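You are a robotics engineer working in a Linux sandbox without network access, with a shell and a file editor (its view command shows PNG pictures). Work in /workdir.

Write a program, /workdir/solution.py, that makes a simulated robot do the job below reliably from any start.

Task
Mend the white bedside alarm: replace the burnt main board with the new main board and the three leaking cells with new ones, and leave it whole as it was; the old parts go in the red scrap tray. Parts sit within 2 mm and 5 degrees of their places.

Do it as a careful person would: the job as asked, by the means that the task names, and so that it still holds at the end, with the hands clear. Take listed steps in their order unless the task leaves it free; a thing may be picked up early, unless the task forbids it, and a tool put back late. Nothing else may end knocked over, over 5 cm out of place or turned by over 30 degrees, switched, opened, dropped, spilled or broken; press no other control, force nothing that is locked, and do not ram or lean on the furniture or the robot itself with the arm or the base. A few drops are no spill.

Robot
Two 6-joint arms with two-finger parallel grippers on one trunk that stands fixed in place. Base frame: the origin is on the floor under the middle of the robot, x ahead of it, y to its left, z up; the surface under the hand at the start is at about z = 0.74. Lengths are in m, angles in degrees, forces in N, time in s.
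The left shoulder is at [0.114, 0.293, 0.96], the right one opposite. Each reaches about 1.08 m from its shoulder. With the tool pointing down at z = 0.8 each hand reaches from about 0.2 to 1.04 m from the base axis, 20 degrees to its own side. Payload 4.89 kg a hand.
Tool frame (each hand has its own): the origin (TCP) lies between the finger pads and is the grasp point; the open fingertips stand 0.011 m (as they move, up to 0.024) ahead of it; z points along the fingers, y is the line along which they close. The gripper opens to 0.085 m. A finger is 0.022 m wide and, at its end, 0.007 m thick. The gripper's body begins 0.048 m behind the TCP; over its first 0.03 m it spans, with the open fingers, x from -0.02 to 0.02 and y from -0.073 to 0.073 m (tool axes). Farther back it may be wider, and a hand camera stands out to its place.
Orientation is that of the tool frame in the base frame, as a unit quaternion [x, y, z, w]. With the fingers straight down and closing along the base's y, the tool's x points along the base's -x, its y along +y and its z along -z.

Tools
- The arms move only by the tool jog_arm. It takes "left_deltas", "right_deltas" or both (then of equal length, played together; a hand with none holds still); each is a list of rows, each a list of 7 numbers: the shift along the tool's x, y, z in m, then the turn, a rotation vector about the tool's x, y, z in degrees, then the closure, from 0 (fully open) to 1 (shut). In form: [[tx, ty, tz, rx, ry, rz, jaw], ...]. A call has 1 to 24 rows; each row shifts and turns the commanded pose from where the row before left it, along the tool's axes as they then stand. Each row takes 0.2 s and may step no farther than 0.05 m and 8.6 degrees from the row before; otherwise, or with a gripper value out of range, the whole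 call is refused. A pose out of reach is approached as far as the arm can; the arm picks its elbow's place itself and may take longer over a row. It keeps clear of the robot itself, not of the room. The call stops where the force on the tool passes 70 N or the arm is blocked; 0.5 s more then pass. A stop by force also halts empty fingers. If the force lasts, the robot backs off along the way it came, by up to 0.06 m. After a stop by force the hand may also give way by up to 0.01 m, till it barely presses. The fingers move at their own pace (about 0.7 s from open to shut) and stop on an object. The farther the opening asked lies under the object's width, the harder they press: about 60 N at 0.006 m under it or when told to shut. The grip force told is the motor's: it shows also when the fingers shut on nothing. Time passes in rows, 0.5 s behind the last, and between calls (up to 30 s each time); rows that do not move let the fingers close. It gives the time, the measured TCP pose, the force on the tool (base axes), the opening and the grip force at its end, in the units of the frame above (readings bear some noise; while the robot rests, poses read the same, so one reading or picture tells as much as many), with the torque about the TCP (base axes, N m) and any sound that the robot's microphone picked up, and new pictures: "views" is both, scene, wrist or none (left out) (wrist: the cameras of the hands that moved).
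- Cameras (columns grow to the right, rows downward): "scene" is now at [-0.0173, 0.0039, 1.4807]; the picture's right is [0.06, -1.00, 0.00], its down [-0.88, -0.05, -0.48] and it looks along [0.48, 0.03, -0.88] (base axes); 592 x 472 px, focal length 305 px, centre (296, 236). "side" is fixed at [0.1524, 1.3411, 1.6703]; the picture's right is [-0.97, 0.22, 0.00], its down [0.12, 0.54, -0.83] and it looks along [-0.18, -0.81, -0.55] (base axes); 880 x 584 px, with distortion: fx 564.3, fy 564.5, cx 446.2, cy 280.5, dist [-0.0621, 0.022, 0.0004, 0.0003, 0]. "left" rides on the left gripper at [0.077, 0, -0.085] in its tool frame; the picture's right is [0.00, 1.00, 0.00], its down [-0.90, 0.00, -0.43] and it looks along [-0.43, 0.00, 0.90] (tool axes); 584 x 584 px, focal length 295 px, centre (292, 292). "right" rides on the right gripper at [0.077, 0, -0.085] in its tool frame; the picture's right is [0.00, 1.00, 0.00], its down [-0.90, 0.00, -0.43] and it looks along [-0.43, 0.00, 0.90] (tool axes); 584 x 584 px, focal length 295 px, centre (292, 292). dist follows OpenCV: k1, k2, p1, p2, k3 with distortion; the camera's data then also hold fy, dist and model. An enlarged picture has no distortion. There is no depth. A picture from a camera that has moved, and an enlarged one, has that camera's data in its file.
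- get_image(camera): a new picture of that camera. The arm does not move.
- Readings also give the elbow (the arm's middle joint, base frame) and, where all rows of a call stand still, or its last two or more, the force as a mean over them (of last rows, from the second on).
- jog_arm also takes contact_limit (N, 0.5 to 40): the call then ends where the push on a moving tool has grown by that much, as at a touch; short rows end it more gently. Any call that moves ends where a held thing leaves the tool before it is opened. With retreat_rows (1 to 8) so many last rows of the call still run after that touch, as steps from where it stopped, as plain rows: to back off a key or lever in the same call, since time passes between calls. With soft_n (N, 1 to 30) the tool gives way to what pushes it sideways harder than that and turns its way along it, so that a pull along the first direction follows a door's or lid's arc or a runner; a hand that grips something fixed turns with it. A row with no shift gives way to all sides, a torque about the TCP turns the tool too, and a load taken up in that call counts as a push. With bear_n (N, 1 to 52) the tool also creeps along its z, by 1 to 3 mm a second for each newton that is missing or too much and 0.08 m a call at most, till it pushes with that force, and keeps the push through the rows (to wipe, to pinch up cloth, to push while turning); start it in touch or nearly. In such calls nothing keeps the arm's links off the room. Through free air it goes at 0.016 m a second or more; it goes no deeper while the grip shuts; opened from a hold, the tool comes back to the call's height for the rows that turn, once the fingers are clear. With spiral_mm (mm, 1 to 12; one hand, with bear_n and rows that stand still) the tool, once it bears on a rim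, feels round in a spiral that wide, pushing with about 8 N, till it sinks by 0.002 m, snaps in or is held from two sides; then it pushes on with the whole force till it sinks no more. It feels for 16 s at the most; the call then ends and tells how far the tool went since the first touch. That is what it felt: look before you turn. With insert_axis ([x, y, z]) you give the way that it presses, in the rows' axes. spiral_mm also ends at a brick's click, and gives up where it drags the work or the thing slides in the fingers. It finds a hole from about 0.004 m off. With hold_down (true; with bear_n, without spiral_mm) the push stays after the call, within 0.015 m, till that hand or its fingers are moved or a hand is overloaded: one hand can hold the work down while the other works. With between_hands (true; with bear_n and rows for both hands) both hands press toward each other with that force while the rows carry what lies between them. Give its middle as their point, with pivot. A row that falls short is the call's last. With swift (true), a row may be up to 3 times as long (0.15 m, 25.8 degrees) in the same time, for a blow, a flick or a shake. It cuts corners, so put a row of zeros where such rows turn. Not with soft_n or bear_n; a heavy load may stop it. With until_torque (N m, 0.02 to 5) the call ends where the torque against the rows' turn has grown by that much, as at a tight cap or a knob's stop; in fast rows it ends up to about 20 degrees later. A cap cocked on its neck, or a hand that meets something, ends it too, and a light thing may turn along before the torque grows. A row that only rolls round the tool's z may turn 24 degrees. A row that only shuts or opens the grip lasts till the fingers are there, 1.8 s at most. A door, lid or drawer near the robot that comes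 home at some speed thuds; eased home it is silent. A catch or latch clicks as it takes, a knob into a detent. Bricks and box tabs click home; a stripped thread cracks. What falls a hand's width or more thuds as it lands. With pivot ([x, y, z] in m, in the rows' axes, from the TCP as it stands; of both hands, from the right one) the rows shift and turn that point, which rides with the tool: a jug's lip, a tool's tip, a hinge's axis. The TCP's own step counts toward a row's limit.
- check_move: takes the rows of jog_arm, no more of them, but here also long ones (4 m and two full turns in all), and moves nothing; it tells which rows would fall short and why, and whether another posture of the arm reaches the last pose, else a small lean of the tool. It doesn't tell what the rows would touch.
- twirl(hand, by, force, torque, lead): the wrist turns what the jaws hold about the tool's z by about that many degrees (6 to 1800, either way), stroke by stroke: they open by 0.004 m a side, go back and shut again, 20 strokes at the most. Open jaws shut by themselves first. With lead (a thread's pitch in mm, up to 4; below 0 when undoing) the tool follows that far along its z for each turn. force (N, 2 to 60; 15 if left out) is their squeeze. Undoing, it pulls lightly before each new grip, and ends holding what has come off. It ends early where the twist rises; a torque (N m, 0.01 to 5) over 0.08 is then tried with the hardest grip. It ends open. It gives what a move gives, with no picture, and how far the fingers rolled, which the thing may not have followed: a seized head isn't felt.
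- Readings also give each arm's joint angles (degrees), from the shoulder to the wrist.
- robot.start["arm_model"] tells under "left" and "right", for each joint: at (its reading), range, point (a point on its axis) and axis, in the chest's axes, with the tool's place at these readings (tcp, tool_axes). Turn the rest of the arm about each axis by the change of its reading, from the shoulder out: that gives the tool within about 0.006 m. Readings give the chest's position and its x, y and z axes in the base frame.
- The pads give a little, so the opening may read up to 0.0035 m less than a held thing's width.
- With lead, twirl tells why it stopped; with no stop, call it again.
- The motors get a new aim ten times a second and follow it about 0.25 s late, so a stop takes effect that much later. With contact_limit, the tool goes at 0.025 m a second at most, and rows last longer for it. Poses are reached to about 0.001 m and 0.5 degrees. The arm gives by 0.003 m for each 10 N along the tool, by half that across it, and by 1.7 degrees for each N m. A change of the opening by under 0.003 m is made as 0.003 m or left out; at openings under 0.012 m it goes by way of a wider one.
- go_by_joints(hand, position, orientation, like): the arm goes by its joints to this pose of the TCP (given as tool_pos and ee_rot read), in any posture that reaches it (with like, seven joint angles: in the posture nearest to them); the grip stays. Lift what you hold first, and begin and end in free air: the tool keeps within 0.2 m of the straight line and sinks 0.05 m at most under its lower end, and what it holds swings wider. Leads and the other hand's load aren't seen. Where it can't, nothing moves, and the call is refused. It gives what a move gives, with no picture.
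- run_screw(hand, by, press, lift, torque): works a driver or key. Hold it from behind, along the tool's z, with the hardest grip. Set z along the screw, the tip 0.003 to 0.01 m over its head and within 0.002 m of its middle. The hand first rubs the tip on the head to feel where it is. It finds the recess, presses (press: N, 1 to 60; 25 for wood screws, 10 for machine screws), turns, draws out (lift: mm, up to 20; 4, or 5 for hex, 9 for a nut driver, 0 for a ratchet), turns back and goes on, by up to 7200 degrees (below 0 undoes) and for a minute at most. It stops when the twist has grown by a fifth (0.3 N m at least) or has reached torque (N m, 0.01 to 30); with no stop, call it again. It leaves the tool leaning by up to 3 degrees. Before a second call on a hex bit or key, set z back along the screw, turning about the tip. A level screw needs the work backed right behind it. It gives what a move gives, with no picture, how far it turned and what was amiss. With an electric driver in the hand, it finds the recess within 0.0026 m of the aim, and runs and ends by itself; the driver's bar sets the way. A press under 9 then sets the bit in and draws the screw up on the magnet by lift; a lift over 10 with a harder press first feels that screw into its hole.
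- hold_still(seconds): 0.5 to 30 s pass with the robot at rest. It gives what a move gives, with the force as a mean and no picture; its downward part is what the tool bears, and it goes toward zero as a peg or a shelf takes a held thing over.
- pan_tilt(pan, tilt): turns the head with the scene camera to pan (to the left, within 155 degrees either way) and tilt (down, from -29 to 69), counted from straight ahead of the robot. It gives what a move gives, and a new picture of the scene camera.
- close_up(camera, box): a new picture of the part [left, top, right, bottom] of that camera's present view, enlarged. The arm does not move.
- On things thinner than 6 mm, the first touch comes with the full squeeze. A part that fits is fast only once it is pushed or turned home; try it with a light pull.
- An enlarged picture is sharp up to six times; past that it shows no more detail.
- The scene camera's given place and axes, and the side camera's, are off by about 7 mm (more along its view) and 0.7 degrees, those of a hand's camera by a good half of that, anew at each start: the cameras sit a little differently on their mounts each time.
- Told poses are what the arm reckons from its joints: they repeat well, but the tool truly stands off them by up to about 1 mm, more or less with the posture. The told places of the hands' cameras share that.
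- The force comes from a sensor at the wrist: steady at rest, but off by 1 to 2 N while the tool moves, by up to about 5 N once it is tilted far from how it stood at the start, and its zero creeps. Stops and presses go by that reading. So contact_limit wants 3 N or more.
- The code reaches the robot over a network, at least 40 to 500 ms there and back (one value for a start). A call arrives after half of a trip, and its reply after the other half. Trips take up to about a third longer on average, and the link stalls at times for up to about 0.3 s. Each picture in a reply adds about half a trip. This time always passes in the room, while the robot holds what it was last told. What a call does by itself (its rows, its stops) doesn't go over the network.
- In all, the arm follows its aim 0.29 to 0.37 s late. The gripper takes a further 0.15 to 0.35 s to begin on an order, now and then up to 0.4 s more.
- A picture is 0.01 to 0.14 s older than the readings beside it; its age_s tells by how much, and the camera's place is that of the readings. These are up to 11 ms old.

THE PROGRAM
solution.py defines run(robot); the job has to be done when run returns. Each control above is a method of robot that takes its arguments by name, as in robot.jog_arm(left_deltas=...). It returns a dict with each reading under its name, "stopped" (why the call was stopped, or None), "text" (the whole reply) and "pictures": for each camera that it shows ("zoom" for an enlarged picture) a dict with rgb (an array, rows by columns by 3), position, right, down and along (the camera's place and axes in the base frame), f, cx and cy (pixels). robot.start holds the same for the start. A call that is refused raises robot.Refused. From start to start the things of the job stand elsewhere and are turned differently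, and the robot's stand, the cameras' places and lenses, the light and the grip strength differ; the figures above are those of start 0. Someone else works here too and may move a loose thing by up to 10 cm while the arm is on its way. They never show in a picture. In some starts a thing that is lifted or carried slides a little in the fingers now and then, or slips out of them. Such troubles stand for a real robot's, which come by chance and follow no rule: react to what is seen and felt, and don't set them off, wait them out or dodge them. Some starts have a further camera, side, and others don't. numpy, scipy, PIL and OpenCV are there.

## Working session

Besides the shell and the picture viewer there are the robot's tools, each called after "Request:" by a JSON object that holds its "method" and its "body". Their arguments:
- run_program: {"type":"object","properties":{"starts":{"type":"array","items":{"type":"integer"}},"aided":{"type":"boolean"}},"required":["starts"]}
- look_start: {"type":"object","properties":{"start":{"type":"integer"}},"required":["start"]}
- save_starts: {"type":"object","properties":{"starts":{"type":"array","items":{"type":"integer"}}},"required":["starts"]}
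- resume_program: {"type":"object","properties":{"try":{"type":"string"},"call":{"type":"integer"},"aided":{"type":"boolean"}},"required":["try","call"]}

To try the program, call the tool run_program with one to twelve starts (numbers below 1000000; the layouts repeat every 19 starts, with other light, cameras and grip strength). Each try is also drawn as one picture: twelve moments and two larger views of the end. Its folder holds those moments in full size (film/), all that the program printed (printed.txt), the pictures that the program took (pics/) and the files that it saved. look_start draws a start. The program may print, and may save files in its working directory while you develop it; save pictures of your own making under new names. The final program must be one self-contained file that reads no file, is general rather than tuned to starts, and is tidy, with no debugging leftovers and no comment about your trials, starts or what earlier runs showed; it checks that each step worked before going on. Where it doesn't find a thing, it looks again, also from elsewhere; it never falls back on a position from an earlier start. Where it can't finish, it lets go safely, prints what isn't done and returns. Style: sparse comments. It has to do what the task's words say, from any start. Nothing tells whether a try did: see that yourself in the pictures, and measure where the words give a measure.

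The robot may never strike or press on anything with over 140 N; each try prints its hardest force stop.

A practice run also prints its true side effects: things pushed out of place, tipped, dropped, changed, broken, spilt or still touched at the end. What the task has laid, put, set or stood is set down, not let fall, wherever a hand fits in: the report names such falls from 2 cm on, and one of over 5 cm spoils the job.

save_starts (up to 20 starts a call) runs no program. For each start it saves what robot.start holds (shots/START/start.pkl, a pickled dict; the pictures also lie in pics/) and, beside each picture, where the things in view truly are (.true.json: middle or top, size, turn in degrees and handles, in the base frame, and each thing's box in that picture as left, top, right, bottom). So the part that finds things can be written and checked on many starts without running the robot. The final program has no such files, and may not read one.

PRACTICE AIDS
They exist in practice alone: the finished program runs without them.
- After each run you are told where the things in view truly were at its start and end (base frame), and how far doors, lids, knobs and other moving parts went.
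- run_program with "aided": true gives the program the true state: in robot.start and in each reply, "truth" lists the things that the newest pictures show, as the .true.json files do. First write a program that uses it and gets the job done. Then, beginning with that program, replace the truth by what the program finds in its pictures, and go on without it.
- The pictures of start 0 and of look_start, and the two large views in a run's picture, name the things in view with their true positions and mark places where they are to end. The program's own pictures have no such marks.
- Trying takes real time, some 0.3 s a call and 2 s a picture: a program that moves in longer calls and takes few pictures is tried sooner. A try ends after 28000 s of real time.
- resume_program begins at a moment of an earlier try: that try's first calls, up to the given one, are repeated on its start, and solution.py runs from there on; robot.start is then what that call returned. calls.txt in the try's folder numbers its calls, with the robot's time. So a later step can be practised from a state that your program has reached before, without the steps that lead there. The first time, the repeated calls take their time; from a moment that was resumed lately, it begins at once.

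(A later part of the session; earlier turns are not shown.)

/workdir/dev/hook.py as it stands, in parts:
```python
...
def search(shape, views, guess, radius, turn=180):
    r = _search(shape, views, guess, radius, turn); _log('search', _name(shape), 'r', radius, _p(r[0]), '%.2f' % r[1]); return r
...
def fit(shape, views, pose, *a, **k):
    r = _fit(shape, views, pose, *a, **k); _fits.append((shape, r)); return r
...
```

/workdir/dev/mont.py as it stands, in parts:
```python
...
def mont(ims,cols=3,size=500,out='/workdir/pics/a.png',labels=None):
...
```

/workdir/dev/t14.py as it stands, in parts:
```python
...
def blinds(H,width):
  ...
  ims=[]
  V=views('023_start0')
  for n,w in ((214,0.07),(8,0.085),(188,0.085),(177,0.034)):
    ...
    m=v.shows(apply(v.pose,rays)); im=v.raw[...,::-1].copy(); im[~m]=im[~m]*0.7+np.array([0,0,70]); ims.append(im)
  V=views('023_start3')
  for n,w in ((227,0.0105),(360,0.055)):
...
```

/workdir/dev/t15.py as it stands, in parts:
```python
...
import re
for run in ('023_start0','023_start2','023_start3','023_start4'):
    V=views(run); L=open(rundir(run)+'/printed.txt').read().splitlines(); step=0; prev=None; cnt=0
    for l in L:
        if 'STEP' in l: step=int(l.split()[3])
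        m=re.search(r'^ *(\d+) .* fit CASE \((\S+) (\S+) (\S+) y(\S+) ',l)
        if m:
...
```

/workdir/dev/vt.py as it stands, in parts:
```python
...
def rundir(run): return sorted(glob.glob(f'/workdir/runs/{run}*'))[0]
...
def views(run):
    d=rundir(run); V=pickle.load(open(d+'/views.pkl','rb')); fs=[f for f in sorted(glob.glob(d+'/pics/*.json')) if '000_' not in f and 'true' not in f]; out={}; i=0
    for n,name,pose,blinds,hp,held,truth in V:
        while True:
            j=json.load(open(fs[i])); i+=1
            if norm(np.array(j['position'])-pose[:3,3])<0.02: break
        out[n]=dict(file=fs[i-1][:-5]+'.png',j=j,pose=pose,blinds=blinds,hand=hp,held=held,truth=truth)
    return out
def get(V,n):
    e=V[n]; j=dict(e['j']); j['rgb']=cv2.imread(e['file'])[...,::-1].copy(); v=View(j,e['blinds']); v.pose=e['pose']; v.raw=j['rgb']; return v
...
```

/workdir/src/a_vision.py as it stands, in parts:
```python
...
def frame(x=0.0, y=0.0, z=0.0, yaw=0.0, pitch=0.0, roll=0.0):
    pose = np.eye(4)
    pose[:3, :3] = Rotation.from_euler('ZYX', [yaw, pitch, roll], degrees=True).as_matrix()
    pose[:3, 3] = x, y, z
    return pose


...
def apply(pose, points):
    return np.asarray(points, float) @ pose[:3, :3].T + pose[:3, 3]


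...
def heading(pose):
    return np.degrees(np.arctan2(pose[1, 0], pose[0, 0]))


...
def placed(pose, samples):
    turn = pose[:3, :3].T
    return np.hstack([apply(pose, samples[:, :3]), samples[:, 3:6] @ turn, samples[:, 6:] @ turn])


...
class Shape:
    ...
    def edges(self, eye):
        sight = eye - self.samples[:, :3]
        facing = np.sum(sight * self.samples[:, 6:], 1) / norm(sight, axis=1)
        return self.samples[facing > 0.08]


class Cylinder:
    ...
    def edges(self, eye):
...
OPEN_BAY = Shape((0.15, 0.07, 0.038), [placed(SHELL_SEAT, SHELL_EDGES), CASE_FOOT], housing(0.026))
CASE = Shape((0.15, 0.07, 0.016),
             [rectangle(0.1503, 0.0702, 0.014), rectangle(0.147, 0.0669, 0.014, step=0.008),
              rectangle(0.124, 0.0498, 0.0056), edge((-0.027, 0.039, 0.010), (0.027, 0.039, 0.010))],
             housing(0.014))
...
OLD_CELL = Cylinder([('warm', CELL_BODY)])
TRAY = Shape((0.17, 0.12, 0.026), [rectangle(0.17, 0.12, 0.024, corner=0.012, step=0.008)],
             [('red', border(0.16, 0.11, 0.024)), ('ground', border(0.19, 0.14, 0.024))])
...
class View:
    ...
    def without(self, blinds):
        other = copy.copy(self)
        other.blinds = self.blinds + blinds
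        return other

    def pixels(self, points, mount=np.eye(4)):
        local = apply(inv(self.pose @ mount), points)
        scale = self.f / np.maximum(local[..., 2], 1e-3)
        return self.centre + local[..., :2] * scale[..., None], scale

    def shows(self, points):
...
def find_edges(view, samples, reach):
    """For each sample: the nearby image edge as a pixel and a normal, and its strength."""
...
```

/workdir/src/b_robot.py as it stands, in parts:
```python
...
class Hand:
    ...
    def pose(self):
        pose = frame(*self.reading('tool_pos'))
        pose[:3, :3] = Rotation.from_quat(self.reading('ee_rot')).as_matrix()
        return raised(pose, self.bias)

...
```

```bash
cd /workdir/dev && cat > t16.py <<'E'
from t14 import *
import re
def groups(v,P):
    s=CASE.edges(apply(inv(P),v.pose[:3,3])); s=s[v.shows(apply(P,s[:,:3]))]
    t,nrm,st=find_edges(v,placed(P,s),0.0007); px,sc=v.pixels(apply(P,s[:,:3]))
    ax=np.where(np.abs(s[:,3])>.5,1,0); d=np.eye(3)[ax]*0.001
    J=np.sum((v.pixels(apply(P,s[:,:3]+d))[0]-px)*nrm,1); r=np.sum((t-px)*nrm,1)/J
    key=[('xy'[a],round(float(p[a])*1e3,1)) for a,p in zip(ax,s)]
    return ' '.join('%s%.0f:%+.2f'%(k[0],k[1],np.median(r[[q==k for q in key]])) for k in sorted(set(key)))
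for run in ('023_start0','023_start2','023_start3','023_start4'):
    V=views(run); L=open(rundir(run)+'/printed.txt').read().splitlines(); step=0; prev=None; cnt=0
    for l in L:
        if 'STEP' in l: step=int(l.split()[3])
        m=re.search(r'^ *(\d+) .* fit CASE \((\S+) (\S+) (\S+) y(\S+) ',l)
        if m:
            n=int(m[1]); P=frame(*map(float,m.groups()[1:])); v=get(V,n); H=V[n]['hand']
            if step in(6,7) and 'right' in L[L.index(l)+1]:
                v.blinds=blinds(H,0.04)+v.blinds[9:]
                prev=fit(CASE,[v],P,reach=0.001)[0]; print(run[-1],n,(prev[:2,3]*1e3).round(1),groups(v,prev))
            if step==8 and cnt<1:
                cnt+=1
                v.blinds=blinds(H,0.07)+[(H@V[n]['held'],np.array([[-.076,-.036,0],[.076,.036,.016]]))]
                Q=max((fit(CASE,[v],prev@frame(0,dy),reach=0.0012) for dy in (0,.0016)),key=lambda f:f[1])[0]
                print(run[-1],n,(Q[:2,3]*1e3).round(1),groups(v,Q))
        m=re.search(r'^ *(\d+) .* fit OPEN_BAY \((\S+) (\S+) (\S+) y(\S+) ',l)
        if m and step==9: print('  after',m.groups()[1:3],l.split('~')[1])
E
python3 t16.py
```

```text
0 149 [389.9 176.3] x-75:-0.40 x-74:+0.00 x-62:-0.29 x62:-0.13 x74:+0.04 x75:+0.05 y-35:-0.09 y-34:-0.08 y-25:-0.01 y25:+0.03 y34:+0.15 y35:+0.19 y39:-0.14
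0 176 [389.7 179.3] x-75:-0.89 x-74:+0.02 x62:-0.21 x74:+0.02 x75:+0.01 y-35:-0.14 y-34:-0.23 y-25:-0.07 y25:+0.09 y34:+0.24 y35:+0.27 y39:-0.01
0 213 [390.  180.3] x-75:-0.39 x-74:-0.07 x62:-0.14 x74:+0.03 x75:+0.03 y-35:-0.10 y-34:+0.20 y-25:+0.05 y25:+0.15 y34:+0.02 y35:-0.08 y39:-0.22
2 194 [385.  148.2] x-75:-0.51 x-74:-0.01 x-62:-0.32 x62:-0.11 x74:+0.06 x75:+0.03 y-35:-0.06 y-34:-0.05 y-25:-0.01 y25:-0.01 y34:+0.03 y35:+0.09 y39:-0.24
2 221 [384.4 150. ] x-75:-0.06 x-74:-1.08 x62:-0.22 x74:+0.01 x75:+0.01 y-35:-0.10 y-34:-0.23 y-25:-0.05 y25:+0.07 y34:+0.21 y35:+0.25 y39:-0.01
2 245 [386.  150.7] x-75:-1.11 x62:-0.22 x74:+0.02 x75:+0.02 y-35:-0.52 y-34:-0.15 y-25:-0.28 y25:+0.13 y34:+0.08 y35:-0.00 y39:-0.23
  after ('0.3870', '0.1520')  clock front case [0.389, 0.152, 0.759] -89.0 0
3 150 [452.7  76.7] x-75:-0.57 x-74:-0.40 x-62:-0.58 x62:-0.16 x74:+0.08 x75:+0.04 y-35:-0.10 y-34:-0.18 y-25:+0.00 y25:+0.01 y34:+0.18 y35:+0.18 y39:-0.14
3 177 [455.7  78.7] x-75:+0.19 x-74:-0.72 x62:-0.20 x74:+0.05 x75:+0.01 y-35:-0.10 y-34:-0.16 y-25:-0.01 y25:+0.01 y34:+0.20 y35:+0.20 y39:-0.04
3 202 [456.4  79. ] x-75:+0.07 x62:-0.21 x74:+0.03 x75:+0.01 y-35:-0.34 y-34:-0.08 y-25:-0.21 y25:+0.13 y34:+0.06 y35:+0.02 y39:-0.37
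  after ('0.4565', '0.0788')  clock front case [0.458, 0.078, 0.759] -128.0 0
4 187 [346.7  73.3] x-75:-0.72 x-74:-0.50 x-62:-0.68 x62:-0.18 x74:+0.05 x75:+0.03 y-35:-0.13 y-34:-0.14 y-25:-0.01 y25:+0.02 y34:+0.20 y35:+0.21 y39:-0.06
4 213 [346.2  72.9] x-75:-0.50 x-74:+0.91 x62:-0.23 x74:+0.02 x75:+0.02 y-35:-0.16 y-34:-0.26 y-25:-0.05 y25:+0.03 y34:+0.22 y35:+0.23 y39:-0.00
4 237 [346.7  73. ] x-75:-0.98 x-74:-0.86 x62:-0.18 x74:+0.04 x75:+0.03 y-34:-0.12 y-25:-0.25 y25:+0.10 y34:+0.06 y35:-0.01 y39:-0.10
```

```bash
cd /workdir && for s in CLOSED_CLOCK OPEN_BAY CASE NEW_BOARD NEW_CELL SHELL LID; do echo $s fit: $(cat runs/02[23]*/printed.txt | grep " fit $s " | sed 's/.*) \([01]\.[0-9]*\)\/.*/\1/' | sort | tr '\n' ' ' | cut -c1-200); echo $s search: $(cat runs/02[23]*/printed.txt | grep " search $s r 0.01" | awk '{print $NF}' | sort | tr '\n' ' '| cut -c1-150); done; echo TRAY $(cat runs/02[23]*/printed.txt | grep " search TRAY" | awk '{print $NF}' | sort | tr '\n' ' '); grep -h "press_home\|lower gap" runs/023_start3/printed.txt | cut -c1-130 | tail -30
```

```text
CLOSED_CLOCK fit: 39 85.4 fit CLOSED_CLOCK (0.4104 0.1592 0.7511 y-133.3 p-0.0) 0.94 0.96 ~ clock front case [0.413, 0.158, 0.759] -134.0 0 42 95.8 fit CLOSED_CLOCK (0.4099 0.1589 0.7511 y-133.4 p-0.0) 0
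CLOSED_CLOCK search: 0.63 0.64 0.79 0.80 0.80 0.81 0.82 0.87 0.87 0.90 0.91 0.91 0.91 0.91
OPEN_BAY fit: 67 154.7 fit OPEN_BAY (0.4082 0.1589 0.7511 y-132.6 p-0.0) 0.95 ~ clock front case [0.411, 0.158, 0.759] -133.0 0 75 171.3 fit OPEN_BAY (0.4098 0.1602 0.7511 y-132.5 p-0.0) 1.00 ~ clock f
OPEN_BAY search: 0.25 0.26 0.39 0.41 0.41 0.41 0.41 0.41 0.42 0.42 0.42 0.42 0.43 0.43 0.43 0.44 0.44 0.46 0.48 0.50 0.52 0.52 0.53 0.53 0.54 0.54 0.54 0.55 0.55 0.55
CASE fit: 143 324.3 fit CASE (0.4098 0.1604 0.7511 y-132.1 p-0.0) 0.99 ~ clock front case [0.412, 0.159, 0.759] -132.0 0 151 340.2 fit CASE (0.4105 0.1610 0.7511 y-132.0 p-0.0) 0.77 ~ clock front cas
CASE search: 0.19 0.19 0.19 0.19 0.19 0.19 0.19 0.19 0.20 0.20 0.21 0.22 0.22 0.23 0.40 0.40 0.41 0.41 0.42 0.68 0.69 0.69 0.70 0.70 0.81 0.84 0.84 0.86 0.86
NEW_BOARD fit: 171 382.0 fit NEW_BOARD (0.3396 -0.0171 0.7593 y-90.0 p0.9) 0.57 0.47 0.44 1.00 0.58 1.00 1.00 0.62 1.00 1.00 0.61 1.00 0.70 0.59 0.50 ~ new main board [0.34, -0.017, 0.764] -90.0 0 177 393.1
NEW_BOARD search: 0.31 0.36 0.41 0.44 0.46
NEW_CELL fit: 225 468.9 fit NEW_CELL (0.2320 -0.1601 0.7449 y-73.4 p0.2) 1.00 1.00 1.00 1.00 1.00 1.00 0.77 0.72 0.65 0.54 0.58 0.62 0.56 0.61 0.68 ~ new cell [0.232, -0.16, 0.745] -164.0 180 230 479.1 f
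NEW_CELL search: 0.72 0.72 0.74 0.76 0.77 0.80 0.81 0.81 0.82 0.84 0.85 0.85 0.86 0.88 0.88 0.89 0.89 0.89
SHELL fit: 197 423.0 fit SHELL (0.3737 0.3059 0.7520 y-132.2 p0.1) 0.30 0.22 0.39 0.73 0.30 0.35 0.91 0.33 0.37 0.58 0.32 0.35 0.53 0.36 0.43 ~ clock back shell [0.374, 0.305, 0.765] -132.0 0 201 433.1
SHELL search: 0.81 0.81 0.83 0.84 0.85 0.85 0.86
LID fit: 314 620.6 fit LID (0.5038 0.0810 0.7518 y-88.5 p-0.4) 1.00 0.31 0.51 1.00 0.33 0.68 1.00 0.34 0.59 1.00 0.44 0.61 1.00 0.44 0.24 ~ battery bay lid [0.504, 0.081, 0.758] -89.0 0 320 631.5 fi
LID search: 0.91 0.96
TRAY 0.40 0.41 0.41 0.42 0.44 0.46 0.46 0.46 0.47 0.47 0.48 0.48 0.49 0.49 0.50 0.50 0.51 0.52 0.52 0.53 0.76 0.82 0.83 0.83 0.87
 137  354.0   = lower gap 13.0 side [0.5 0.3] right (0.6218 0.0947 0.7778 y-128.8 p27.4) F[-0.8, -0.4, 0.8] w0.0700
 144  373.5    = lower gap 0.0 side [-0.5 -0.2] left (0.4939 0.1290 0.7731 y-128.5 p-60.3) F[-0.1, 1.0, 1.4] w0.0848
 151  390.9   = lower gap 0.0 side [ 0.3 -0.2] right (0.4621 0.0878 0.7820 y-128.4 p12.0) F[-0.2, -0.2, 1.2] w0.0419
 159  408.5   = lower gap 14.9 side [0.  0.5] right (0.5563 -0.2025 0.7797 y174.8 p11.9) F[-0.5, 0.3, 1.4] w0.0340
 172  439.0    = lower gap 0.0 side [-0.1  0.2] right (0.4257 -0.0760 0.7805 y-96.2 p0.3) F[-0.4, 0.5, 1.5] w0.0428
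 181  454.4    = lower gap 2.0 side [-0.1  0.1] right (0.4695 0.0968 0.7852 y-128.5 p0.2) F[-0.6, 0.4, 1.2] w0.0340
 188  466.5   = press_home True off [0.3 0.7 0.5]
 197  485.4    = lower gap 0.0 side [-0.2  0.1] right (0.5854 0.0491 0.7730 y-129.0 p0.2) F[-1.0, 0.9, 0.6] w0.0851
 206  501.8    = lower gap 0.0 side [0.2 0.4] right (0.4563 0.0790 0.7841 y-128.6 p0.1) F[-0.9, 0.2, 1.6] w0.0700
 212  512.3   = press_home True off [-0.1  0.  -0.1]
 221  531.5    = lower gap 0.0 side [-0.3  0. ] right (0.3508 -0.1829 0.7769 y-72.9 p0.1) F[-1.0, 0.3, 0.6] w0.0173
 229  547.2    = lower gap 4.7 side [0.1 0.1] right (0.4330 0.0493 0.8094 y141.9 p0.1) F[-0.4, 0.1, -0.3] w0.0101
 234  555.9   = press_home True off [ 0.1 -0.5  0.3]
 244  576.9    = lower gap 7.9 side [-0.2  0.6] right (0.4105 -0.1700 0.7842 y-82.5 p-0.0) F[-1.3, -0.4, 3.5] w0.0167
 253  597.0    = lower gap 0.0 side [0.  0.1] right (0.4182 -0.1694 0.7746 y7.2 p0.1) F[-1.6, -0.3, 1.0] w0.0527
 257  608.5    = lower gap 13.1 side [ 0.1 -0.5] right (0.4933 -0.0340 0.7763 y-39.3 p-0.4) F[-0.6, 0.4, 1.3] w0.0445
 266  628.2    = lower gap 0.0 side [ 0.3 -0.2] right (0.4883 -0.0301 0.7768 y-128.0 p-0.1) F[-0.7, 0.2, 0.8] w0.0173
 276  645.7    = lower gap 3.4 side [-0.2 -0.1] right (0.4474 0.0684 0.8079 y141.9 p0.0) F[-1.0, -0.3, -0.2] w0.0101
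 279  650.8   = press_home True off [0.2 0.3 0.3]
 289  670.8    = lower gap 1.8 side [0.2 0.6] right (0.4297 -0.2338 0.7805 y155.7 p0.1) F[-1.2, 0.7, -0.5] w0.0167
 301  696.4    = lower gap 0.0 side [ 0. -0.] right (0.4271 -0.2417 0.7747 y-114.5 p0.1) F[-0.5, 0.2, 0.7] w0.0527
 306  711.0    = lower gap 11.8 side [0.8 0.3] right (0.4940 -0.0328 0.7749 y-37.9 p0.7) F[-1.0, -0.3, 1.8] w0.0445
 315  731.0    = lower gap 0.0 side [ 0.8 -1. ] right (0.4881 -0.0292 0.7753 y-128.6 p0.1) F[-1.0, 0.4, 0.9] w0.0173
 324  752.3    = lower gap 11.8 side [-0.4  0.4] right (0.5278 0.0203 0.7761 y-128.9 p0.3) F[-0.6, 0.1, 1.0] w0.0101
 333  769.6    = lower gap 0.0 side [-0.1 -0.7] right (0.5278 0.0200 0.7767 y-128.4 p-0.2) F[-0.8, -0.4, 0.7] w0.0167
 344  789.1    = lower gap 4.2 side [0.2 0. ] right (0.4615 0.0866 0.8080 y141.8 p-0.3) F[-0.9, -0.4, -1.0] w0.0101
 347  794.3   = press_home True off [0.4 0.5 0.9]
 356  814.2    = lower gap 0.0 side [0.3 0.1] right (0.4657 0.2730 0.7742 y-128.9 p0.2) F[-1.0, -0.1, 0.1] w0.0697
 366  831.3    = lower gap 1.4 side [-0.1 -0.1] right (0.4462 0.0668 0.8030 y-128.4 p-0.1) F[-1.0, -0.1, 1.6] w0.0553
 369  836.4   = press_home True off [ 0.8  0.2 -0.1]
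```

```bash
cd /workdir/dev && cat > t17.py <<'E'
from t14 import *
import re
ims=[]
for run in ('023_start0','023_start2','023_start3','023_start4'):
    V=views(run); L=open(rundir(run)+'/printed.txt').read().splitlines(); step=0
    for l in L:
        if 'STEP' in l: step=int(l.split()[3])
        m=re.search(r'^ *(\d+) .* search TRAY r 0.015 \((\S+) (\S+) (\S+) y(\S+) ',l)
        if m and step==6:
            n=int(m[1]); P=frame(*map(float,m.groups()[1:])); v=get(V,n); ims.append(v.raw[...,::-1]); w=v
            for k in range(4):
                Q,sc=search(OLD_CELL,[w],P@frame(z=0.009),0.08); print(run,n,(apply(inv(P),Q[:3,3])*1e3).round(0),round(heading(inv(P)@Q)),round(sc,2)); w=w.without([(Q,1.1*OLD_CELL.box)])
            break
mont(ims,2,600)
E
python3 t17.py
```

```text
023_start0 155 [-72.  31.   9.] 100 0.58
023_start0 155 [53. 49.  9.] 0 0.54
023_start0 155 [19. 51.  9.] -175 0.53
023_start0 155 [-16.  51.   9.] -175 0.51
023_start2 200 [-44.   2.   9.] -95 0.57
023_start2 200 [-69.   1.   9.] 90 0.54
023_start2 200 [-76.  37.   9.] 90 0.55
023_start2 200 [53. 53.  9.] 0 0.52
023_start3 157 [ 84. -35.   9.] -95 0.61
023_start3 157 [-55. -55.   9.] 175 0.58
023_start3 157 [ 11. -14.   9.] 5 0.57
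023_start3 157 [-70.   7.   9.] 90 0.54
023_start4 197 [-42.  -1.   9.] 90 0.59
023_start4 197 [-18.  -2.   9.] 85 0.57
023_start4 197 [-86.  34.   9.] 90 0.56
023_start4 197 [54. 54.  9.] -5 0.54
```

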